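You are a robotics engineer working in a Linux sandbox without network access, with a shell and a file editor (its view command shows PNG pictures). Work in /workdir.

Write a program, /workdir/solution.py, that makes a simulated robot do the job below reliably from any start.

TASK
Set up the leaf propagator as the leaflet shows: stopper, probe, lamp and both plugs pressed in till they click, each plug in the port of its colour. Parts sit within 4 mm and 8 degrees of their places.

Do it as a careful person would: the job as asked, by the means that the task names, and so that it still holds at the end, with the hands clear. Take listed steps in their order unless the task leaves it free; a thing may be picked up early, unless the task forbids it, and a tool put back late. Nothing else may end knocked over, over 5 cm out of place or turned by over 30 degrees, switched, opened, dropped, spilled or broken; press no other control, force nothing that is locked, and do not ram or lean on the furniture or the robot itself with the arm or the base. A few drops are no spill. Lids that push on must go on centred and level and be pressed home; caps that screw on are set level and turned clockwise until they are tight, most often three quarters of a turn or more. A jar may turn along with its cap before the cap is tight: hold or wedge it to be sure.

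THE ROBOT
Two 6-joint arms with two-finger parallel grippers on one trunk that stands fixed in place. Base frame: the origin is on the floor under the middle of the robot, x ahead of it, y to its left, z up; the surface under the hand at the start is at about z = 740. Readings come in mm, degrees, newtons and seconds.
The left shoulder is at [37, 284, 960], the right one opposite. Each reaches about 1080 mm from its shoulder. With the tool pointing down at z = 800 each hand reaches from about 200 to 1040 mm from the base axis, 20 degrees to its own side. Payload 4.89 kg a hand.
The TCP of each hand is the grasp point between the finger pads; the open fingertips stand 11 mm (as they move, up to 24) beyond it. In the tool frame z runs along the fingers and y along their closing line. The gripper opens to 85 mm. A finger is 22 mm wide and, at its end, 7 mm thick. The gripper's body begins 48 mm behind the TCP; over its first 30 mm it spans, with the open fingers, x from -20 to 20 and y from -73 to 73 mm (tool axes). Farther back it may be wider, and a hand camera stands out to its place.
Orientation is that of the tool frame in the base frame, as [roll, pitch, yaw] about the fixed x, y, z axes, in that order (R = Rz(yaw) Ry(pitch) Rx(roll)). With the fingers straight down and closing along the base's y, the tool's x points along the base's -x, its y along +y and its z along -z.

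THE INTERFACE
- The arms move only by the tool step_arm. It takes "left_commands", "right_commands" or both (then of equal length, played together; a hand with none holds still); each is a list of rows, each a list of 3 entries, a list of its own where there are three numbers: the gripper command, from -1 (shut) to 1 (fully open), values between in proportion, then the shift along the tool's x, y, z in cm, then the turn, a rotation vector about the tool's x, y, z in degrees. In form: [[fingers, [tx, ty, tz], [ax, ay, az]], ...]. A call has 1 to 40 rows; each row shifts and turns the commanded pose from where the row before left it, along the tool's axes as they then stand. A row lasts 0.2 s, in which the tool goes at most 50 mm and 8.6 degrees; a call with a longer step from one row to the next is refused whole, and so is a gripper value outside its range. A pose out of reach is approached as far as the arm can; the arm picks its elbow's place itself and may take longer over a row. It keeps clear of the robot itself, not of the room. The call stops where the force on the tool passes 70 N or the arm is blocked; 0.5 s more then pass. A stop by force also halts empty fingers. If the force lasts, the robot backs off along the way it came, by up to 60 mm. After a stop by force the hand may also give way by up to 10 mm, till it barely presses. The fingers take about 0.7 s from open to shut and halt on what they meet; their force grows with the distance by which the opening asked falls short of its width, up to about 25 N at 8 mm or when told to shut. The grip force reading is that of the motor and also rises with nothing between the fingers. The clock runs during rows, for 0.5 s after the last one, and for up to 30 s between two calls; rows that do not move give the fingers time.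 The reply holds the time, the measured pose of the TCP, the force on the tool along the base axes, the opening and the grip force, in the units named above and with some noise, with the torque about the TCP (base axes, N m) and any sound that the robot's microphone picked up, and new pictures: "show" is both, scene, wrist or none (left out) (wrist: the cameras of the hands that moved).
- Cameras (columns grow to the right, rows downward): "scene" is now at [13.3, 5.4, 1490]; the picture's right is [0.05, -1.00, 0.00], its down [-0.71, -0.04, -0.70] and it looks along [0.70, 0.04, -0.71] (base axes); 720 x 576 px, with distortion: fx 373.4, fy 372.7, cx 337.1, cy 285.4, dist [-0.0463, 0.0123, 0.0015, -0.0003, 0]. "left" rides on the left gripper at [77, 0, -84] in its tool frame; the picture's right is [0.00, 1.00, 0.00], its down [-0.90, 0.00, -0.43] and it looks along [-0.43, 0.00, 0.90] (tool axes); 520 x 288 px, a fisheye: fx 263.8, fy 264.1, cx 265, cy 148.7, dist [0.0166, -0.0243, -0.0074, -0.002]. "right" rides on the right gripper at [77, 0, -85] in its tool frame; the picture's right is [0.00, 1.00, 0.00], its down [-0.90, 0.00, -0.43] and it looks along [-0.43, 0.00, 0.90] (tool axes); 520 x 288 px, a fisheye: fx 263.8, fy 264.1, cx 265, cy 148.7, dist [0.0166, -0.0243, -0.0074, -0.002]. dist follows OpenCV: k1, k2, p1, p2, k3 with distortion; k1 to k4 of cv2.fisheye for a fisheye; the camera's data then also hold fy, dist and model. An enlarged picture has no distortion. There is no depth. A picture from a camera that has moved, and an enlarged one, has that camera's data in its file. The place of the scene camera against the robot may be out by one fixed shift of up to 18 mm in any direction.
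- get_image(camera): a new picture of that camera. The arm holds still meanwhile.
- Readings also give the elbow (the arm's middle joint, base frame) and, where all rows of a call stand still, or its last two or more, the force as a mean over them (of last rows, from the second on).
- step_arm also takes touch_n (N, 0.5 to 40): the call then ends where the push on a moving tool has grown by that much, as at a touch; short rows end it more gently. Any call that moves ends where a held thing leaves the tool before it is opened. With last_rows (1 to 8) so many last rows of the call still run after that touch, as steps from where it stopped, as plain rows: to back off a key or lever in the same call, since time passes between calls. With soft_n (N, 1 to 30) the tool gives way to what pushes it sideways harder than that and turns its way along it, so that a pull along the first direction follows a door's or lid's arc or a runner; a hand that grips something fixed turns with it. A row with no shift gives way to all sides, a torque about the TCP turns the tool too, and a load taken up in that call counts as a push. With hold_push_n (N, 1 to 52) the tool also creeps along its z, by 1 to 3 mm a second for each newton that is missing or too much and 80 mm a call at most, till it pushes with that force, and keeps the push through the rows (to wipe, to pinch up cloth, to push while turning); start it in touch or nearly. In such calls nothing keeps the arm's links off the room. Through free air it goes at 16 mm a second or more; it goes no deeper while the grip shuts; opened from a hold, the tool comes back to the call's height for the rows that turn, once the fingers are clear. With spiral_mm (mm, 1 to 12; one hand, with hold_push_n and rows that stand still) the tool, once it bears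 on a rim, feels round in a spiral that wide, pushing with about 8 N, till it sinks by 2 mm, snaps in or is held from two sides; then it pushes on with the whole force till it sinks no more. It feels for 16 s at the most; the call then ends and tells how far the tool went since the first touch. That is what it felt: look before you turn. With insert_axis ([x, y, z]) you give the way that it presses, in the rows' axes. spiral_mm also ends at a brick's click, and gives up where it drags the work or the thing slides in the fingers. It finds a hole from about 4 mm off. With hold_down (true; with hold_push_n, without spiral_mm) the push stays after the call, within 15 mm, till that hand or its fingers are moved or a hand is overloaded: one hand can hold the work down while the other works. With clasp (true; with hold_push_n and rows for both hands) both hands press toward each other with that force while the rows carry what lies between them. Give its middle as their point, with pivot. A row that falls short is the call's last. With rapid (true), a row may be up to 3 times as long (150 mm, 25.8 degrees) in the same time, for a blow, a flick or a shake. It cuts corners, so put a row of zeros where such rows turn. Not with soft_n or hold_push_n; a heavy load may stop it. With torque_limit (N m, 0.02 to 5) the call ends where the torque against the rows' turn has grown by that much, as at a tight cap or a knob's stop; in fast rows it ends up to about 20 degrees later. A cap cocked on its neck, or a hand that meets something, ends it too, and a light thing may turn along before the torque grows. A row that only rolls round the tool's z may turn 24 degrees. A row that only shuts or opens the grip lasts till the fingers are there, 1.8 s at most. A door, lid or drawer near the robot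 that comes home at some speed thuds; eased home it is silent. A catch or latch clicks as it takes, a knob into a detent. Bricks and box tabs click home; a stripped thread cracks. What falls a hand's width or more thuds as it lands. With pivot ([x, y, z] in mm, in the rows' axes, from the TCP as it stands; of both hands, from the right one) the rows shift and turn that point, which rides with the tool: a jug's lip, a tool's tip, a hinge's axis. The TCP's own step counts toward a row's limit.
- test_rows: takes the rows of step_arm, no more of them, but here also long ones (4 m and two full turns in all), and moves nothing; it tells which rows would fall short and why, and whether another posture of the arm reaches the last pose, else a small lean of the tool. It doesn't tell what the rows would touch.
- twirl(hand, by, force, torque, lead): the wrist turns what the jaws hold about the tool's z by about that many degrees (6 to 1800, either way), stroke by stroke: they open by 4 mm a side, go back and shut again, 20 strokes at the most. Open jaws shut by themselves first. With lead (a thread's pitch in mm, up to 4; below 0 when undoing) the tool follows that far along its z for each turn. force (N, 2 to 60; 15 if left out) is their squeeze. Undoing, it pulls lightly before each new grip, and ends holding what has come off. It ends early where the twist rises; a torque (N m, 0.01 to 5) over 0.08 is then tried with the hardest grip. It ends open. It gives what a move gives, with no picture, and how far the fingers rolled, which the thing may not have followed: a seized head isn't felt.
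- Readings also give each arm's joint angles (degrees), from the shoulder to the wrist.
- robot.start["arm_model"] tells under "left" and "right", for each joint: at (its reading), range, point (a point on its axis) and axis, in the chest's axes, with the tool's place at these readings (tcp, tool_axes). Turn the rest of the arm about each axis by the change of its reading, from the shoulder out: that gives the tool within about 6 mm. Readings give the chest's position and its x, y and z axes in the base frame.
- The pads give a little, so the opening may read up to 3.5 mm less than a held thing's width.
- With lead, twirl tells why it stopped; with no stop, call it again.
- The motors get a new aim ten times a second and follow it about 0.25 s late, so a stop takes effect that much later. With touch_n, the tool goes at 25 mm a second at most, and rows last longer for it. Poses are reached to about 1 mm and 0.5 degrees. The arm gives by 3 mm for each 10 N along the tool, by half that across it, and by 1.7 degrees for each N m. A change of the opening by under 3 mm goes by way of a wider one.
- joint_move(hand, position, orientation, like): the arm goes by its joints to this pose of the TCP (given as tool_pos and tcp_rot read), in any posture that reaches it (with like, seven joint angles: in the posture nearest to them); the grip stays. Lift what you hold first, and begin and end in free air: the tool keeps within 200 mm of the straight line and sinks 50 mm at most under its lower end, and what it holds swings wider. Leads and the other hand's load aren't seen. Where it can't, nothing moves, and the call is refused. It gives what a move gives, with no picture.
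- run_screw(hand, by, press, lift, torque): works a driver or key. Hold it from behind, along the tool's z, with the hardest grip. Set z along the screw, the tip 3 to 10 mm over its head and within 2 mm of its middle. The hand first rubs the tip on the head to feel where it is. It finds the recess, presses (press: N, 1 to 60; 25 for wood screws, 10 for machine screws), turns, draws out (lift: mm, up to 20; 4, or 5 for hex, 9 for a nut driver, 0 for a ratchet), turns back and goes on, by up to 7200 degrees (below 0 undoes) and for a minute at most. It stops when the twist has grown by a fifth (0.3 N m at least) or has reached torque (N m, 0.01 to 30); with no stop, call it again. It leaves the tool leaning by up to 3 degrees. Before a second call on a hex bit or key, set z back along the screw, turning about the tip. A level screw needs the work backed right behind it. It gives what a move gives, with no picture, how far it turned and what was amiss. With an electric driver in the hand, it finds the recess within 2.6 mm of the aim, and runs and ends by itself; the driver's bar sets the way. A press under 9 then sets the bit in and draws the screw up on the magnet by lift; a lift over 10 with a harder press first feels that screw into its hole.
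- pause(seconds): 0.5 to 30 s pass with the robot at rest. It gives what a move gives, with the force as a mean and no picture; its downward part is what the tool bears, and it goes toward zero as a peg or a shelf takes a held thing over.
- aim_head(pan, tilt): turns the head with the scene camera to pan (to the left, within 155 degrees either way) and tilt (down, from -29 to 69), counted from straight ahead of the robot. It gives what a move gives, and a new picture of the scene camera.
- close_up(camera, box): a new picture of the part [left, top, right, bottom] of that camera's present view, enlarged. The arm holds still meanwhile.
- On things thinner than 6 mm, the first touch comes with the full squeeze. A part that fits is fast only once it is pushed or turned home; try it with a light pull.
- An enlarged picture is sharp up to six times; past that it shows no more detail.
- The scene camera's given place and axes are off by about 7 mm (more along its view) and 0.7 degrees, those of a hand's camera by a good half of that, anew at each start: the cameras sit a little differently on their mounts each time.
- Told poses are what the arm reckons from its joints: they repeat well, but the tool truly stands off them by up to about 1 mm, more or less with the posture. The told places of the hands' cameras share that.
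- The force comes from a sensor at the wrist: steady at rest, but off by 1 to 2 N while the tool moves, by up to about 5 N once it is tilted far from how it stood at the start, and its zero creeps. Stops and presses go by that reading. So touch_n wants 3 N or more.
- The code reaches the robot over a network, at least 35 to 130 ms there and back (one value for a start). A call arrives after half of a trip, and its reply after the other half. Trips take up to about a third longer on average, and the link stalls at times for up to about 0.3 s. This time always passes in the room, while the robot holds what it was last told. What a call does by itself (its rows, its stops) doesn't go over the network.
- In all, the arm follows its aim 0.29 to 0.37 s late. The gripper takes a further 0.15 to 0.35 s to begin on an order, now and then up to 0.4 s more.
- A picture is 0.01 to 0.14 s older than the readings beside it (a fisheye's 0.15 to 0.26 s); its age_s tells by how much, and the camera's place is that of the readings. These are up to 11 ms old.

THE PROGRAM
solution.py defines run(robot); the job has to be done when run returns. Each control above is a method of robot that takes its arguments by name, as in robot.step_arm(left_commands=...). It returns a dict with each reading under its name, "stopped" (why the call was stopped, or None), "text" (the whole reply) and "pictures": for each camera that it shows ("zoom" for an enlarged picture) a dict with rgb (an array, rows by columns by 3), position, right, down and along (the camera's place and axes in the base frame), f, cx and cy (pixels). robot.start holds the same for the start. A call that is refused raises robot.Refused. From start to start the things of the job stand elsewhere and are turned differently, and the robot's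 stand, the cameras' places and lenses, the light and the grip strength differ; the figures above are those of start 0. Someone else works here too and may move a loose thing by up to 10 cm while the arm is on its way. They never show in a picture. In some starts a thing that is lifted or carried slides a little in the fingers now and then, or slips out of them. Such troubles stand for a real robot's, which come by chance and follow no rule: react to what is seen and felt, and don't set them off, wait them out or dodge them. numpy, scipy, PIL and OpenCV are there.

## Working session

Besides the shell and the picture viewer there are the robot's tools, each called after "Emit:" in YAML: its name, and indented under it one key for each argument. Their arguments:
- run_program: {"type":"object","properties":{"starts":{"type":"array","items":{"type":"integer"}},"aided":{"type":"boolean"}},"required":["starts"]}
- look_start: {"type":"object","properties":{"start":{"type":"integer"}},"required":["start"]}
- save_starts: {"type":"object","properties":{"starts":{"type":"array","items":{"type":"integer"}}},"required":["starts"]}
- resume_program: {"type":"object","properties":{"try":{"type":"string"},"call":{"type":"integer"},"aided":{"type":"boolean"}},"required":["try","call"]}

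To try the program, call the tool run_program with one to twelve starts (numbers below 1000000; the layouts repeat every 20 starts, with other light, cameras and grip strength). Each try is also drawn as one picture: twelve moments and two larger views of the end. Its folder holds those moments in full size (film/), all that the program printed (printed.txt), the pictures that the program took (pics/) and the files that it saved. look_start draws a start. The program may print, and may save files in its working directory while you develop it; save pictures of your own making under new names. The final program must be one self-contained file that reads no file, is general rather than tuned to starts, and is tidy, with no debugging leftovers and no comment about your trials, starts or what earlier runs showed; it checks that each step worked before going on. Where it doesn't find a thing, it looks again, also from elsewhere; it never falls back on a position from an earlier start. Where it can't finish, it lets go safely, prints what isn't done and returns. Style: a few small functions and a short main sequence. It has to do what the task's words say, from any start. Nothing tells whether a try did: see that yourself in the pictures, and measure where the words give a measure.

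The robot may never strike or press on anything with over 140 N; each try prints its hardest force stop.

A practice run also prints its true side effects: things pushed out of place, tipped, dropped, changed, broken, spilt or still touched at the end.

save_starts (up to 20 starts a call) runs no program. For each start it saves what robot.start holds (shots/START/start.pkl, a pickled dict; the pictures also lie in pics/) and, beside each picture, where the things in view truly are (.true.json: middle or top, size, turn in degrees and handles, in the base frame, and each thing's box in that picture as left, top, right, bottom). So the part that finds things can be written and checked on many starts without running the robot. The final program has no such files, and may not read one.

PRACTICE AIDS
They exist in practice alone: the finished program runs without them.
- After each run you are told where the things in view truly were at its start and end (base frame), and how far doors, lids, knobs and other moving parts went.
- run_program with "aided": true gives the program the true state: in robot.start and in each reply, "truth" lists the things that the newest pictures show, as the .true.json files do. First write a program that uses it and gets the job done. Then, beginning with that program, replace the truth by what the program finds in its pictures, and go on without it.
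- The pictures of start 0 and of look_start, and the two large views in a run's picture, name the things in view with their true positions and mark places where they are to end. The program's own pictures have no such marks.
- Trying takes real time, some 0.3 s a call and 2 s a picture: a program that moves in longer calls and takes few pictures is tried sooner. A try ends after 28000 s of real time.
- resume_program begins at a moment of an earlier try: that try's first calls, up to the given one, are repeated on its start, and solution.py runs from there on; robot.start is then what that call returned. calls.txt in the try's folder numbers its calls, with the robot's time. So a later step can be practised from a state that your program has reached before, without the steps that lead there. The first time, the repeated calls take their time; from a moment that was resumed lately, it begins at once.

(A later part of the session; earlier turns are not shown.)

```bash
cd /workdir/dev; cat c_arm.py d_parts.py
```

```text
# ---------------------------------------------------------------- the robot

UPPER_ARM, FOREARM, WRIST, TOOL, SIDEWAYS = 425.0, 392.0, 100.0, 242.0, 134.0
OPEN, HOVER = 85.0, 80.0
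MOUNT = shift(77.0, 0.0, -84.5) @ turn("y", -25.5) @ turn("z", 90)
STILL = [[0, 0, 0], [0, 0, 0]]
OPEN_PADS = [(np.array([[a * x, s * y, z] for a in (-1, 1) for y in (42.55, 49.55) for x, z in ((8, 10.2), (10.75, 7.4), (10.75, -27))]),
              "any") for s in (-1, 1)]


def tip(width):
    """How far the fingertips stand beyond the TCP at this opening."""
    return np.interp(width, [0, 15, 30, 45, 60, 85], [24.3, 24.4, 23.7, 21.8, 18.9, 11.0])


def fingers(width):
    end, half = tip(width), width / 2
    return [box((-x, x), (s * half, s * (half + y)), (end - far, end - near))
            for s in (-1, 1) for x, y, near, far in ((8, 7, 0, 4), (11, 7, 3, 38), (8, 14, 20, 38), (19, 28, 38, 62))]


def gripper(width):
    """The gripper and its camera as boxes in the tool frame."""
    return fingers(width) + [box((-20, 20), (-60 - width / 6, 60 + width / 6), (-85, -42)),
                             box((-38, 38), (-42, 42), (-142, -70)), box((62, 104), (-17, 17), (-118, -80))]


def skin(boxes):
    """Points spread over the faces of boxes."""
    clouds = []
    for middle, half in boxes:
        grid = np.array(list(product(*(np.linspace(-1, 1, min(int(h / 8), 4) + 2) for h in half))))
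        clouds.append(apply(middle, grid[np.abs(grid).max(1) > 0.999] * half))
    return np.vstack(clouds)


@cache
def hand(width):
    return skin(gripper(width))


class Link:
    """The robot, its latest readings and its head camera."""

    def __init__(self, robot):
        self.robot, self.state = robot, robot.start
        self.correction, self.sounds = np.eye(4), []

    def call(self, name, **arguments):
        try:
            self.state = {**self.state, **getattr(self.robot, name)(**arguments)}
        except self.robot.Refused as refusal:
            raise Trouble(f"{name} was refused: {refusal}") from refusal
        self.sounds += [line for line in self.state["text"].splitlines() if line.startswith("heard")]
        return self.state

    def heard(self, sound):
        return any(sound in line for line in self.sounds)

    def zoom(self, camera, centre, half):
        size = np.array(self.robot.start["pictures"][camera]["rgb"].shape[1::-1])
        half = np.minimum(half, size / 2)
        centre = np.clip(centre, half, size - half)
        return self.call("close_up", camera=camera, box=np.r_[centre - half, centre + half].round(1).tolist())["pictures"]["zoom"]

    def overview(self, balls):
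        """Enlarged pictures of balls in the room, taken by the head's camera."""
        lens, views = self.call("aim_head", pan=0, tilt=48)["pictures"]["scene"], []
        camera = self.correction @ pose(lens["position"], np.array([lens[k] for k in ("right", "down", "along")]).T)
        for centre, radius in balls:
            q = apply(inv(camera), centre)
            picture = self.zoom("scene", q[:2] / q[2] * lens["f"] + [lens["cx"], lens["cy"]], lens["f"] * radius / q[2] * np.array([1, 0.8]))
            views.append(View(picture, camera, centre, radius))
        return views


class Arm:
    def __init__(self, link, side):
        self.link, self.side, self.sign = link, side, 1 if side == "left" else -1
        start = link.robot.start
        self.shoulder = np.add(start["chest position"], start["arm_model"][side]["point"][0])
        self.rest = shift(560, self.sign * 360, TABLE + 450) @ DOWN
        self.opening, self.mount, self.cast = OPEN, MOUNT, None
        self.load = self.held = None

    def reading(self, name):
        return np.array(self.link.state[f"{self.side}_{name}"], float)

    @property
    def pose(self):
        return pose(self.reading("tool_pos"), Rotation.from_euler("xyz", self.reading("tcp_rot"), degrees=True).as_matrix())

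    @property
    def width(self):
        return float(self.reading("grip_width"))

    @property
    def holding(self):
        return self.load is not None and self.width > 7

    def sees(self, point):
        q = apply(inv(self.pose @ self.mount), point)
        return q[2] < 320 and angle(q, UP) < 24

    def wrist(self, position, pointing):
        """The wrist's middle, the normal of the arm's plane and the axis of the last joint but one."""
        middle = position - TOOL * pointing
        out = middle - self.shoulder
        yaw = np.arctan2(out[1], out[0]) + self.sign * np.arcsin(min(1, SIDEWAYS / np.hypot(*out[:2])))
        normal = np.array([-np.sin(yaw), np.cos(yaw), 0])
        return middle, normal, unit(np.cross(pointing, normal))

    def roll(self, T):
        axis = self.wrist(T[:3, 3], T[:3, 2])[2]
        return np.degrees(np.arctan2(axis @ T[:3, 1], -axis @ T[:3, 0]))

    def joints(self, T):
        """The places of the arm's joints from the elbow to the flange, or None if the pose is out of reach."""
        middle, normal, axis = self.wrist(T[:3, 3], T[:3, 2])
        inner = middle - WRIST * axis
        outer = inner + self.sign * (SIDEWAYS - 7) * normal
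        root = self.shoulder - self.sign * 7 * normal
        length, along = np.linalg.norm(outer - root), unit(outer - root)
        if not 175 < length < UPPER_ARM + FOREARM - 10 or middle[0] < 280 or abs(self.roll(T)) > 170 or abs(normal @ T[:3, 2]) > 0.9:
            return None
        foot = (UPPER_ARM ** 2 - FOREARM ** 2 + length ** 2) / (2 * length)
        elbow = root + foot * along + np.sqrt(UPPER_ARM ** 2 - foot ** 2) * np.cross(along, normal)
        return np.array([elbow, outer, inner, middle, middle + 100 * T[:3, 2]])

    def crowding(self, poses, cloud, obstacles):
        """How close the arm and the points on its tool come to obstacles; infinite if they touch or are out of reach."""
        joints = [self.joints(T) for T in poses]
        if any(places is None for places in joints):
            return np.inf
        spine = np.vstack([np.linspace(places[:-1], places[1:], 5).reshape(-1, 3) for places in joints])
        room = np.r_[distance(spine, obstacles) - np.resize([72, 70, 70, 60], len(spine)), distance(np.vstack([apply(T, cloud) for T in poses]), obstacles)]
        return np.exp(-room / 6).sum() if room.min() > 0 else np.inf

    def path(self, A, B, stride=45.0):
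        """Poses on the straight way from A to B, with the wrist rolling within its range."""
        rolls = self.roll(A), self.roll(B)
        swing = max(abs(rolls[1] - rolls[0]) + angle(A[:3, 2], B[:3, 2]),
                    np.degrees(Rotation.from_matrix(A[:3, :3].T @ B[:3, :3]).magnitude()))
        count, poses = int(max(gap(A, B) / stride, swing / min(7.0, stride / 4))) + 1, []
        for t in np.arange(1, count) / count:
            position, pointing = A[:3, 3] * (1 - t) + B[:3, 3] * t, unit(A[:3, 2] * (1 - t) + B[:3, 2] * t)
            x = -self.wrist(position, pointing)[2]
            poses.append(pose(position, np.c_[x, np.cross(pointing, x), pointing]) @ turn("z", rolls[0] * (1 - t) + rolls[1] * t))
        return poses + [B]

    def step(self, rows, **options):
        command = float(np.clip(self.opening / OPEN * 2 - 1, -1, 1))
        return self.link.call("step_arm", **{f"{self.side}_commands": [[command, *row] for row in rows]}, **options)

    def go(self, *goals, stride=45.0, **options):
        """Moves straight from goal to goal; returns why it was stopped, if it was."""
        poses, rows = [self.pose], []
        for goal in goals:
            poses += self.path(poses[-1], goal, stride)
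        for A, B in zip(poses, poses[1:]):
            move = inv(A) @ B
            twist = Rotation.from_matrix(move[:3, :3]).as_rotvec(degrees=True)
            pieces = int(np.linalg.norm(twist) / 8.5) + 1
            rows += [[(move[:3, 3] / 10 / pieces).tolist(), (twist / pieces).tolist()]] * pieces
            rows += [STILL] * any(B is goal for goal in goals)
        for k in range(0, len(rows), 40):
            if self.step(rows[k:k + 40], **options)["stopped"]:
                break
        return self.link.state["stopped"]

    def reach(self, *goals, **options):
        """Moves straight from goal to goal and insists on getting to the last."""
        stopped = self.go(*goals, **options)
        if stopped or gap(self.pose, goals[-1]) > 8:
            raise Trouble(f"the {self.side} hand fell short: {stopped}")

    def grip(self, opening):
        self.opening = opening
        self.step([STILL])

    def look(self, centre, radius):
        """An enlarged picture of a ball in the room, taken by the hand's camera."""
        self.link.call("pause", seconds=0.5)
        camera, lens = self.pose @ self.mount, self.link.robot.start["pictures"][self.side]
        q = apply(inv(camera), centre)
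        pixel = np.array([lens["cx"], lens["cy"]]) + lens["f"] * np.radians(angle(q, UP)) * unit(q[:2])
        picture = self.link.zoom(self.side, pixel, lens["f"] * max(np.arctan(radius / np.linalg.norm(q)), 0.15))
        return View(picture, camera, centre, radius, placed(self.pose, fingers(self.width)), self.cast)


# ---------------------------------------------------------------- the parts

SIDES = ((1, 0), (0, 1), (-1, 0), (0, -1))
WELL, SOCKET, BLUE_PORT, YELLOW_PORT = (-35.25, -13.55), (-35.25, 76.6), (78.1, -43.6), (78.1, 31.6)
FLOOR, LEDGE, DECK, VENT = 12.0, 22.0, 30.0, 71.0
SPARE_HOLE, LEAD = (17.6, -12.0, 32.0), 380.0
HOLES = [(31 * a, 31 * b) for a, b in product((-1, 1), repeat=2)]
UPRIGHT, LYING = np.eye(4), turn("y", -90)


def around(colour, out, along, across, weight, skew=0):
    """Four like patches about the middle of a pattern."""
    return [(colour, a * out - b * skew, b * out + a * skew, *((across, along) if a else (along, across)), weight) for a, b in SIDES]


def block(w, h, low, high, x=0.0, y=0.0):
    return box((x - w / 2, x + w / 2), (y - h / 2, y + h / 2), (low, high))


def from_above(tips, spins, leans, beyond=0):
    """Poses of the fingertips that come down on each of the tip poses, or beyond it, turned and leaning in each way."""
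    return [T @ turn("z", spin) @ shift(z=11 * np.sin(np.radians(abs(lean))) / 2) @ DOWN @ turn("y", lean) @ shift(z=beyond)
            for T, spin, lean in product(tips, spins, leans)]


@dataclass(eq=False)
class Part:
    """A thing on the bench. Its frame is upright, with the origin on the face that it rests on when it is in place."""
    name: str
    boxes: list
    marks: list = ()                # its pattern of colours, as seen from above
    level: float = 0.0              # the height of that pattern over the bench
    period: tuple = (0, 360)        # the turns under which it looks different
    shapes: tuple = ()              # its outlines, each with the colour inside it
    paint: tuple = ()               # its coloured solids
    rests: tuple = (UPRIGHT,)       # the attitudes in which it may lie
    tips: list = ()                 # where the fingertips may take it
    depth: float = 0.0              # how far it sinks into its place
    clicks: bool = False
    tied: object = None             # the part at the other end of its lead
    pose: np.ndarray = None
    views: tuple = ()               # the close views that have shown it in this pose
    failures: int = 0

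    @cached_property
    def size(self):
        return np.linalg.norm(np.ptp(corners(self.boxes), axis=0)) / 2

    @cached_property
    def coat(self):
        """For each of its colours, points on its surface and their normals."""
        pieces = [(colour, *surface(points, 300 // len(self.paint))) for points, colour in self.paint]
        return [(colour, *(np.vstack([piece[k] for piece in pieces if piece[0] == colour]) for k in (1, 2)))
                for colour in dict.fromkeys(colour for _, colour in self.paint)]

    @cached_property
    def feet(self):
        """Points with which it may touch what it rests on."""
        solids = [points for points, _ in self.shapes if is_solid(points)] if self.rests[1:] else [corners([b]) for b in self.boxes]
        return np.vstack([np.vstack([points[::len(points) // 50 + 1], surface(points, 120 // len(solids))[0]]) for points in solids])

    @property
    def middle(self):
        points = corners(self.boxes)
        return apply(self.pose, (points.min(0) + points.max(0)) / 2)

    @property
    def lying(self):
        return self.pose is not None and abs(self.pose[2, 2]) < 0.8

    def standing(self, view, count=1):
        """Scores and poses that the part may have if it stands on the bench."""
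        found = search(view, self.marks, TABLE + self.level, self.period, count) if self.marks else []
        return [(score, T @ shift(z=-self.level)) for score, T in found]

    def settle(self, T, *views):
        """The pose near T that fits the views, and how well it fits."""
        tilt = 1.5 if T[2, 2] > 0.998 else 4
        pivot = pose(corners(self.boxes).mean(0), T[:3, :3].T)
        return fit(views, self.shapes, T, [6, 6, 1, tilt, tilt, 8], 4 + self.size / 25, pivot)

    def orient(self, view):
        """Settles what the outlines leave open about the pose."""

    def holds(self):
        """Poses of the fingertips on the part, each with the part's width there."""
        return self.tips

    def spins(self):
        """The turns that make no difference in its place."""
        return range(0, 360, self.period[1])


class Peg(Part):
    """A round handle with a pin. If it stands, its lead leaves it along its x; if it lies, x is up."""

    def __init__(self, name, colour, width, length, pin, lead=None):
        thick, depth = max(d for d, _ in pin), max(z for _, z in pin)
        handle = solid(disc(width - 2, 0), disc(width, 1.2), disc(width, length - 1.4), disc(width - 2.6, length))
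        super().__init__(name, [block(width * 0.85, width * 0.85, 0, length), block(thick, thick, -depth, 0)], depth=depth, clicks=True,
                         shapes=((handle, colour), (solid(*(disc(d, -z) for d, z in pin)), "any")), paint=((handle, colour),),
                         rests=(UPRIGHT, LYING, turn("y", -90 + np.degrees(np.arctan2((width - pin[-1][0]) / 2, depth + 4))), turn("y", 180)))
        self.colour, self.width, self.length, self.lead = colour, width, length, lead

    def settle(self, T, *views):
        """On the bench a peg lies flat or with its pin down; the rim of its handle keeps its height."""
        level = TABLE + self.width / 2
        if abs(T[2, 2]) > 0.5 or abs(T[2, 3] - level) > 3.5:
            return super().settle(T, *views)
        frame = shift(*T[:2, 3], level) @ turn("z", heading(-T[:, 2]))
        return max((fit(views, self.shapes, frame @ rest, [6, 6, 0.3, 0.1, 3, 8], 5, inv(rest)) for rest in self.rests[1:3]), key=lambda item: item[1])

    def orient(self, view):
        turns = [self.pose @ turn("z", spin) for spin in range(0, 360, 3)]
        if self.lying:
            self.pose = max(turns, key=lambda T: T[2, 0])
        elif self.lead:
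            line = np.linspace([self.width, 0, self.lead], [self.width + 14, 0, self.lead - 2], 8)
            self.pose = turns[sample(view.colours[self.colour], view.project(np.array([apply(T, line) for T in turns]))).sum(1).argmax()]

    def holds(self):
        spins = (-30, -15, 0, 15, 30, 150, 165, 180, 195, 210) if self.lead else range(0, 360, 20)
        if self.pose[2, 2] > 0.8:
            tips = from_above([shift(z=max(5, self.length - 20))], spins, (0, -20, 20, -35, 35))
        elif self.pose[2, 2] < -0.8:
            tips = from_above([shift(z=self.length - 4) @ turn("x", 180)], spins, (-45, 45))
        else:
            sink, edge = self.width / 2 - 1.5, self.lead + 3 if self.lead else 2
            tips = [slanted(sink, edge, lean) for lean in (15, 25, 35, 45, 55)]
            tips += from_above([shift(1.5 - sink, 0, self.length - 7) @ turn("y", 90)], (0, 180), (0, -20, 20, -40, 40, -55, 55))
        return [(T, self.width) for T in tips]

    def spins(self):
        return range(0, 360, 20)


def slanted(drop, edge, lean):
    """Fingertips that lean back over a lying peg: they sink by drop below its axis and end at edge on it."""
    sine, cosine = np.sin(np.radians(lean)), np.cos(np.radians(lean))
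    corner = pose([-drop, 0, edge + drop * cosine / sine], np.array([[0, 0, -1], [0, -1, 0], [-1, 0, 0]]))
    return corner @ turn("y", lean) @ shift(8.5)


def wide(width, tips):
    return [(T, width) for T in tips]


def base_part():
    x, y = WELL
    return Part("base", [block(226, 183, 0, FLOOR), box((-113, x - 60), (-91.5, 91.5), (0, DECK)), box((x + 60, 113), (-91.5, 91.5), (0, DECK)),
                         box((-113, 113), (-91.5, y - 60), (0, DECK)), box((-113, 113), (y + 60, 91.5), (0, DECK))],
                [("white", 0, 0, 220, 176, 1), ("blue", *BLUE_PORT, 14, 14, 0.5), ("yellow", *YELLOW_PORT, 14, 14, 0.5),
                 ("white", 0, 100, 220, 12, -0.3), ("white", 122, 0, 12, 176, -0.3), ("white", -122, 0, 12, 176, -0.3)], DECK,
                shapes=((rect(226, 183, DECK), "bright"), (rect(135, 135, DECK, *WELL), "any"), (rect(16.8, 10.5, DECK, *SOCKET), "any"),
                        (disc(21.6, DECK, *BLUE_PORT), "blue"), (disc(21.6, DECK, *YELLOW_PORT), "yellow")))


def grid_part():
    bars = [placed(turn("z", spin), [block(116, thick, 0, 20, 0, y)])[0] for spin in (0, 90) for y, thick in ((-54.25, 7.5), (0, 23), (54.25, 7.5))]
    return Part("grid", bars,
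                around("grey", 30, 16, 50, 1) + around("black", 54, 112, 6, 0.5) + around("black", 70, 112, 12, -0.7)
                + around("black", 31, 34, 34, -0.3, 31), 20, (0, 90),
                shapes=((rect(116, 116, 20), "any"), *((rect(39, 39, 20, *hole), "any") for hole in HOLES)),
                paint=tuple((corners([bar]), "black") for bar in bars), depth=DECK - FLOOR,
                tips=wide(23, from_above([turn("z", spin) @ shift(31, 0, 13) for spin in range(0, 360, 90)], (0, 180), (0, -15, 15, -28, 28), 8)))


def cell_part():
    pot = (solid(rect(40, 40, 40), rect(32, 32, 0)), "pot")
    tips = from_above([shift(z=25)], range(0, 360, 90), (0, -20, 20)) + from_above([shift(z=22)], range(0, 360, 90), (-40, 40, -55, 55, -90, 90, -135, 135))
    cell = Part("cell", [block(40, 40, 20, 44), block(35, 35, 0, 20), block(30, 30, 44, 49)],
                [("table", 0, 0, 34, 34, -3), ("pot", 0, 0, 64, 64, 2), ("pot", 0, 0, 24, 24, -2)]
                + around("dark", 14, 7, 7, 1) + around("bright", 9, 8, 8, 1, 9), 42, (0, 90),
                shapes=(pot, (rect(37.3, 37.3, 40), "dark")), paint=(pot,), rests=(UPRIGHT, turn("y", -84.3), turn("y", -84.3), turn("y", 180)),
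                tips=wide(40, tips), depth=20)
    normals = cell.coat[0][2]
    normals[unit(normals)[:, 2] > 0.9] = 0
    return cell


def dome_part():
    rings = tuple((solid(disc(21, VENT, x), disc(21, 62, x)), colour) for x, colour in ((-40, "red"), (40, "blue")))
    return Part("dome", [block(132, 132, 0, 62), block(31, 12, 62, 80), block(18, 18, 62, VENT, -40), block(18, 18, 62, VENT, 40)],
                [("red", -40, 0, 20, 20, 1), ("blue", 40, 0, 20, 20, 1), ("white", 0, 0, 28, 10, 0.3)], 70,
                shapes=((rect(131.6, 131.6, 62), "any"), *rings, (disc(9.7, VENT, -40), "any"), (disc(9.7, VENT, 40), "any")), paint=rings,
                tips=wide(12, from_above([shift(z=65)], (0, 180), (0, -20, 20))), depth=40)


def lamp_part():
    post, head, tenon = block(21.8, 15, 0, 149.8), block(33.7, 116.8, 136, 149.2, 0, -66.7), block(16, 10, -20, 0)
    shapes = ((bevelled(post, 1.6), "yellow"), (bevelled(head, 1.9), "yellow"), (corners([tenon]), "yellow"))
    tips = wide(22, from_above([shift(0, 3, 122)], (90, 270), (0, -20, 20)) + from_above([shift(0, 0, 90)], (90, 270), (-45, 45, -90, 90)))
    tips += wide(15, from_above([shift(z=z) for z in (60, 90)], (0, 180), (-45, 45, -60, 60, -90, 90)))
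    return Part("lamp", [post, head, tenon], shapes=shapes, paint=shapes[:2], tips=tips, depth=20, clicks=True,
                rests=(UPRIGHT, turn("y", -87), turn("y", 87), turn("x", -90), turn("x", 180)))


def furniture():
    """The parts block, the leaflet and the wall along the bench's right edge."""
    wood = [("wood", x, y, 64, 36, 1) for x in (-102, -34, 34, 102) for y in (-20, 20)]
    wood += [("wood", 0, s * 62, 270, 16, -2) for s in (-1, 1)] + [("wood", s * 155, 0, 16, 76, -2) for s in (-1, 1)]
    paper = [("grey", 0, 14, 410, 22, 1), ("grey", 0, -10, 410, 16, -1), ("print", 0, 100, 380, 100, 1), ("table", -232, 5, 24, 20, 0.3),
             ("grey", -195, 10, 24, 16, 0.3), ("grey", 195, 10, 24, 16, 0.3), ("table", 232, 5, 24, 20, 0.1)]
    lean = turn("x", -30)
    sheet = placed(lean, [box((-215, 215), (0, 40), (0, 300))])
    wall, edge = [box((-1500, 1500), (5, 300), (-100, 1000))], [("table", 0, -16, 300, 28, 1), ("table", 0, 16, 300, 28, -1), ("grey", 0, 16, 300, 28, 1)]
    return [Part("parts block", [block(275, 80, 0, 32)], wood, 16, (-180, 0),
                 shapes=((corners([block(275, 80, 0, 32)]), "wood"), (disc(9.7, 0) + SPARE_HOLE, "-wood"))),
            Part("leaflet", sheet, paper, 0, (-130, -50), shapes=((apply(lean @ turn("x", 90), rect(424, 300, 0, 0, 150)), "bright"),)),
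            Part("wall", wall, edge, 0, (174, 187))]
```

```bash
cd /workdir/dev; cat e_bench.py
```

```text
# ---------------------------------------------------------------- the bench: what stands where, and ways through it

OVERVIEW = [([620, 270, TABLE], 400), ([680, -20, TABLE], 300), ([680, -340, TABLE], 420)]
SURE = 0.55


class Bench:
    def __init__(self, robot):
        self.link = Link(robot)
        self.arms = [Arm(self.link, side) for side in ("left", "right")]
        self.base, self.grid, self.dome, self.lamp = base_part(), grid_part(), dome_part(), lamp_part()
        self.cells, self.furniture = [cell_part() for _ in HOLES], furniture()
        self.block = self.furniture[0]
        self.stopper = Peg("stopper", "red", 18.8, 16, [(9, 0), (9, 11)])
        self.probe = Peg("probe", "blue", 16, 32, [(9, 0), (9, 14), (3.5, 22)], lead=13)
        self.blue_plug, self.yellow_plug = (Peg(f"{colour} plug", colour, 14, 26, [(5, 0), (5, 10), (3, 13)], lead=12) for colour in ("blue", "yellow"))
        for a, b in ((self.probe, self.blue_plug), (self.lamp, self.yellow_plug)):
            a.tied, b.tied = b, a
        self.pegs = [self.stopper, self.yellow_plug, self.blue_plug, self.probe]
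        self.things = [self.base, *self.furniture, self.grid, self.dome, self.lamp, *self.cells, *self.pegs]
        self.done, self.clicked, self.views = [], [], []

    def standing(self, *but):
        """All that is known to stand on the bench."""
        but = (*but, *(arm.load for arm in self.arms))
        return [thing for thing in self.things if thing.pose is not None and thing not in but]

    def boxes(self, *but):
        return [b for thing in self.standing(*but) for b in placed(thing.pose, thing.boxes)]

    def obstacles(self, arm, *but):
        other = next(other for other in self.arms if other is not arm)
        return self.boxes(*but) + [block(4000, 4000, 0, TABLE), *placed(pose(other.rest[:3, 3]), [block(220, 160, -20, 400)])]

    def floor(self, part):
        """A function that gives, for points, the height of what the part would rest on there."""
        heights = np.full((1400, 1800), TABLE, np.float32)
        tops = [corners([(middle, half - [1, 1, 0])]) for middle, half in self.boxes(part, self.lamp, *self.pegs, *self.furniture[1:])]
        for points in sorted(tops, key=lambda points: points[:, 2].max()):
            cv2.fillConvexPoly(heights, cv2.convexHull((points[:, 1::-1] + [900, 0]).astype(np.int32)), float(np.sort(points[:, 2])[4:].mean()))
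        return lambda points: heights[points[..., 0].astype(int).clip(0, 1399), (points[..., 1] + 900).astype(int).clip(0, 1799)]

    def by_nearness(self, point):
        return sorted(self.arms, key=lambda arm: np.linalg.norm(arm.shoulder - point))

    def travel(self, arm, goal):
        """Takes the hand to the goal by the shortest clear way: straight, over things or round them on the near side."""
        for other in self.arms:
            if other is not arm and gap(other.pose, other.rest) > 20:
                self.travel(other, other.rest)
        here, obstacles, load = arm.pose, self.obstacles(arm), arm.load
        if np.abs(here - goal)[:3, :3].max() < 0.02 and gap(here, goal) < 2:
            return
        cloud = skin(gripper(arm.width) + (placed(arm.held, load.boxes) if load else []))
        low, high = sorted((here[2, 3], goal[2, 3]))
        levels = [*np.arange(low + 40, high, 60), *(high + rise for rise in (0, 30, 70, 120, 180, 260))]
        routes = [[goal]] + [[shift(-back, 0, level - T[2, 3]) @ T for T, back in zip((here, goal), backs)] + [goal]
                             for level in levels for backs in product((0, 60, 120, 200, 300), repeat=2)]
        lengths = [sum(map(gap, [here] + route, route)) / 100 for route in routes]
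        if load and load.tied and load.tied.pose is not None:
            lengths += np.array([max(LEAD, *(gap(T @ arm.held, load.tied.pose) for T in route)) / 8 for route in routes])
        least, best = np.inf, None
        for length, route in sorted(zip(lengths, routes), key=first):
            if length < least:
                poses = [T for A, B in zip([here] + route, route) for T in arm.path(A, B, 25) if gap(T, here) > 1 or T is goal]
                cost = length + arm.crowding(poses, cloud, obstacles)
                least, best = min((least, best), (cost, route), key=first)
        if best is None:
            raise Trouble(f"no clear way for the {arm.side} hand")
        arm.reach(*(T for before, T in zip([here] + best, best) if gap(T, before) > 1 or not np.allclose(T, before, atol=0.02) or T is goal),
                  stride=25 if load else 45)

    def viewpoints(self, arm, centre, ranges, but=None, roll=0):
        """Poses of the hand from which its camera sees the centre, the best first. A lying peg is best seen from the side."""
        obstacles, covers, cloud, found = self.obstacles(arm), self.boxes(self.dome, but is not self.lamp and but), hand(OPEN), []
        marks = centre + np.array([(20 * a, 20 * b, 0) for a, b in SIDES + ((0, 0),)])
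        for yaw, lean, away in product(range(0, 360, 20), (0, 20, -20), ranges):
            T = pose(centre) @ turn("z", yaw) @ DOWN @ turn("y", lean) @ pose(-away * MOUNT[:3, 2] - MOUNT[:3, 3])
            cost = 20 * arm.crowding([T], cloud, obstacles) + abs(arm.roll(T) - roll) / 60 + abs(lean) / 30 + away / 200
            if but in self.pegs and but.lying:
                cost -= 5 * abs((T @ MOUNT)[:3, 2] @ unit(np.cross(but.pose[:3, 2], UP)))
            if cost < np.inf:
                found.append((cost + 6 * hidden((T @ MOUNT)[:3, 3], marks, covers).mean(), T))
        return [T for _, T in sorted(found, key=first)]

    def visit(self, centre, ranges, but=None, roll=0, arms=None):
        """Brings a hand's camera to see the centre and returns that arm."""
        for arm in arms or self.by_nearness(centre):
            for T in self.viewpoints(arm, centre, ranges, but, roll)[:3]:
                with suppress(Trouble):
                    self.travel(arm, T)
                    return arm
        raise Trouble("no hand can get a view")

    def overview(self):
        for arm in self.arms:
            self.travel(arm, arm.rest)
        self.views = self.link.overview(OVERVIEW)
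        return self.views

    def guesses(self, part, view):
        """Lists of poses that the part may have in the view: first standing on the bench, then in any attitude."""
        yield [T for score, T in part.standing(view, 5 if part in self.cells else 1) if score > 0.2]
        if part.paint:
            known = [(apply(thing.pose, points), colour) for thing in self.standing(part) for points, colour in thing.shapes]
            yield hunt(view, part, self.floor(part), known)

    def vacant(self, part, T):
        """Whether nothing else is where the part would be."""
        return distance(apply(T, corners(part.boxes[:1]).mean(0, keepdims=True)), self.boxes(part, *self.furniture[1:]))[0] > 2

    def odds(self, part, view, T, share):
        """The share of the part's outline that fits, less allowances for being cut off by the picture or lying oddly."""
        odd = (T[2, 2] < 0.9) * (0.05 + 0.15 * (T[2, 3] > TABLE + 25)) + 0.1 * (T[2, 2] < -0.9)
        return (share * min(1, 1.25 * view.inside(view.project(apply(T, part.feet))).mean()) - odd) * self.vacant(part, T)

    def matches(self, part, view, known=()):
        """How well the part fits the view in each of its likely poses, the best first."""
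        view, found = view.behind(self.boxes(part)), []
        for bonus, poses in zip((0.1, 0.05, 0), chain([known], self.guesses(part, view))):
            found += [(self.odds(part, view, T, share + bonus), T) for T, share in (part.settle(T, view) for T in poses)]
            if any(odds > 0.8 for odds, _ in found):
                break
        return ranked(found)

    def recognise(self, part, view, least):
        """Sets the part's pose to the one that fits the view best; tells whether any does."""
        share, T = self.matches(part, view, [part.pose])[0]
        if share >= least:
            part.pose, part.views = T, (view.behind(self.boxes(part)),)
            part.orient(view)
        return share >= least

    def check(self, arm, part):
        """Looks at the part from where the hand is, closely and if need be more widely; tells whether it is there."""
        if self.recognise(part, arm.look(part.middle, part.size + 20), SURE):
            return True
        return (self.recognise(part, arm.look(part.middle, part.size + 120), 0.35)
                and self.recognise(part, arm.look(part.middle, part.size + 20), SURE))

    def inspect(self, part):
        """Goes to look at the part where it is thought to be; tells whether it is there."""
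        with suppress(Trouble):
            return self.check(self.visit(part.middle, (190 + part.size, 260 + part.size), part), part)
        return False

    def spot(self, part, views):
        """Up to three places where the part may be in wide views, the likeliest first."""
        found = [(score, T) for view in views for score, T in part.standing(view, 5 if part in self.cells else 1)
                 if not part.paint or score > 0.25 and self.vacant(part, T)]
        places = []
        for score, T in ranked(found or [item for view in views for item in self.matches(part, view) if item[0] > 0.3]):
            if all(gap(T, other) > 2 * part.size for other in places):
                places.append(T)
        return places[:3]

    def traces(self, part):
        """Poses at which to look for the part: the last known one, then what wider and wider looks suggest."""
        near = next(thing.middle for thing in (part, self.block, self.base) if thing.pose is not None) * [1, 1, 0] + (TABLE + 20) * UP
        yield from self.spot(part, self.views)[:2] if part.pose is None else [part.pose]
        sweep = [self.base.pose[:3, 3] + [x, y, 0] for x, y in product((170, 0, -170), (-440, -220, 0, 220, 440))]
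        for k, centre in enumerate([near, near] + sorted(sweep, key=lambda spot: np.linalg.norm(spot - near))):
            with suppress(Trouble):
                yield from self.spot(part, [self.visit(centre, (340, 420), part, 100 * (-1) ** k).look(centre, 190)])[:2]
            if k == 0:
                yield from self.spot(part, self.overview())

    def find(self, part):
        """Finds the part's pose with a hand's camera."""
        if part.pose is not None and not part.lying and any(arm.sees(part.middle) and self.check(arm, part) for arm in self.arms):
            return
        for part.pose in self.traces(part):
            if self.inspect(part):
                return
        part.pose = None
        raise Trouble(f"the {part.name} is nowhere to be seen")

    def spare(self, part):
        """Poses for the part on a free spot of the bench nearby, each with a cost."""
        spots, boxes = self.base.pose[:3, 3] + [(x, y, 20) for x in range(-260, 200, 20) for y in range(-420, 420, 20)], self.boxes(part)
        cost = np.linalg.norm(spots - part.middle, axis=1) / 200 + np.maximum(460 - spots[:, 0], 0) / 20 + RANDOM.uniform(0, part.failures / 2, len(spots))
        cost -= np.minimum(distance(spots, boxes) - part.size, 110) / 15 + np.minimum(distance(spots + 150 * UP, boxes), 220) / 30
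        if part.tied and part.tied.pose is not None:
            cost += np.maximum(np.linalg.norm(spots - part.tied.middle, axis=1) - 280, 0) / 20
        found = []
        for (k, rest), yaw in product(enumerate(part.rests[part.clicks:3]), range(0, 360, 30)):
            T = turn("z", yaw) @ rest
            points = apply(T, part.feet)
            T = shift(*(spots[cost.argmin()] - points.mean(0))[:2], TABLE - points[:, 2].min()) @ T
            found.append((5 * (T[2, 2] < 0.9) * (2 + T[0, 2]), T))
        return found

    def correct_head(self, true, views=()):
        """Moves all that the head has seen so that the base comes to its true pose."""
        change = true @ inv(self.base.pose)
        self.link.correction = change @ self.link.correction
        for seen in [*views, *(thing for thing in self.things if thing.pose is not None)]:
            seen.pose = change @ seen.pose

    def survey(self):
        """Finds roughly where everything stands, with the head's camera."""
        for arm in self.arms:
            arm.reach(arm.rest)
        views = self.overview()
        guesses = [(score, T, view) for view in views for score, T in self.base.standing(view)]
        score, T, view = max(guesses, key=lambda item: item[0] * item[2].f)
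        if score < 0.5:
            raise Trouble("the base is nowhere to be seen")
        T = self.base.pose = fit([view], self.base.shapes, T, [15, 15, 15, 0.5, 0.5, 5], 10)[0]
        self.correct_head(shift(*T[:2, 3], TABLE) @ turn("z", heading(T[:, 0])), views)
        for thing in [*self.furniture, self.grid, self.dome, self.lamp, *self.cells]:
            thing.pose = next(iter(self.spot(thing, views[-1:] if thing in self.furniture else views)), None)
        for thing in self.furniture[:2]:
            thing.pose = thing.settle(thing.pose, views[-1])[0]

    def calibrate(self, arm, rolls):
        """Finds how the camera sits on the hand, from its own fingers and from the base as seen from three sides."""
        centre, sights, points = apply(self.base.pose, DECK * UP), [], rect(226, 183, DECK)
        for roll in rolls:
            view = self.visit(centre, (330,), self.base, roll * arm.sign, [arm]).look(centre, 200).behind(self.boxes(self.base))
            seen = fit([view], self.base.shapes, self.base.standing(view)[0][1], [10, 10, 10, 1, 1, 3], 10)[0]
            sights.append((view, arm.pose, inv(view.pose) @ seen))
        mount, base, sigma = arm.mount, shift(*seen[:2, 3], TABLE) @ turn("z", heading(seen[:, 0])), [5, 5, 5, 0.6, 0.6, 0.6, 20, 20, 0.5, 0.02, 0.02, 3]
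        x = least_squares(lambda x: np.concatenate([x / sigma, *((apply(T @ mount @ nudge(x[:6]) @ seen, points) - apply(base @ nudge(x[6:]), points)).ravel()
                                                                 for _, T, seen in sights)]), np.zeros(12), loss="soft_l1").x
        fingers_only = copy(view)
        fingers_only.covers = []
        for reach, extra in ((5, []), (2.5, [(fingers_only, OPEN_PADS, lambda x: inv(mount @ nudge(x[:6])))])):
            mount, base = mount @ nudge(x[:6]), base @ nudge(x[6:])
            x, shares = align([(view, self.base.shapes, lambda x, T=T: inv(T @ mount @ nudge(x[:6])) @ base @ nudge(x[6:]))
                               for view, T, _ in sights] + extra, sigma, reach)
        if min(shares[:3]) > 0.5:
            arm.mount, arm.cast = mount @ nudge(x[:6]), tuple(np.mean([view.cast for view, *_ in sights], 0))
            self.correct_head(base @ nudge(x[6:]))
        return min(shares[:3]) > 0.5
```

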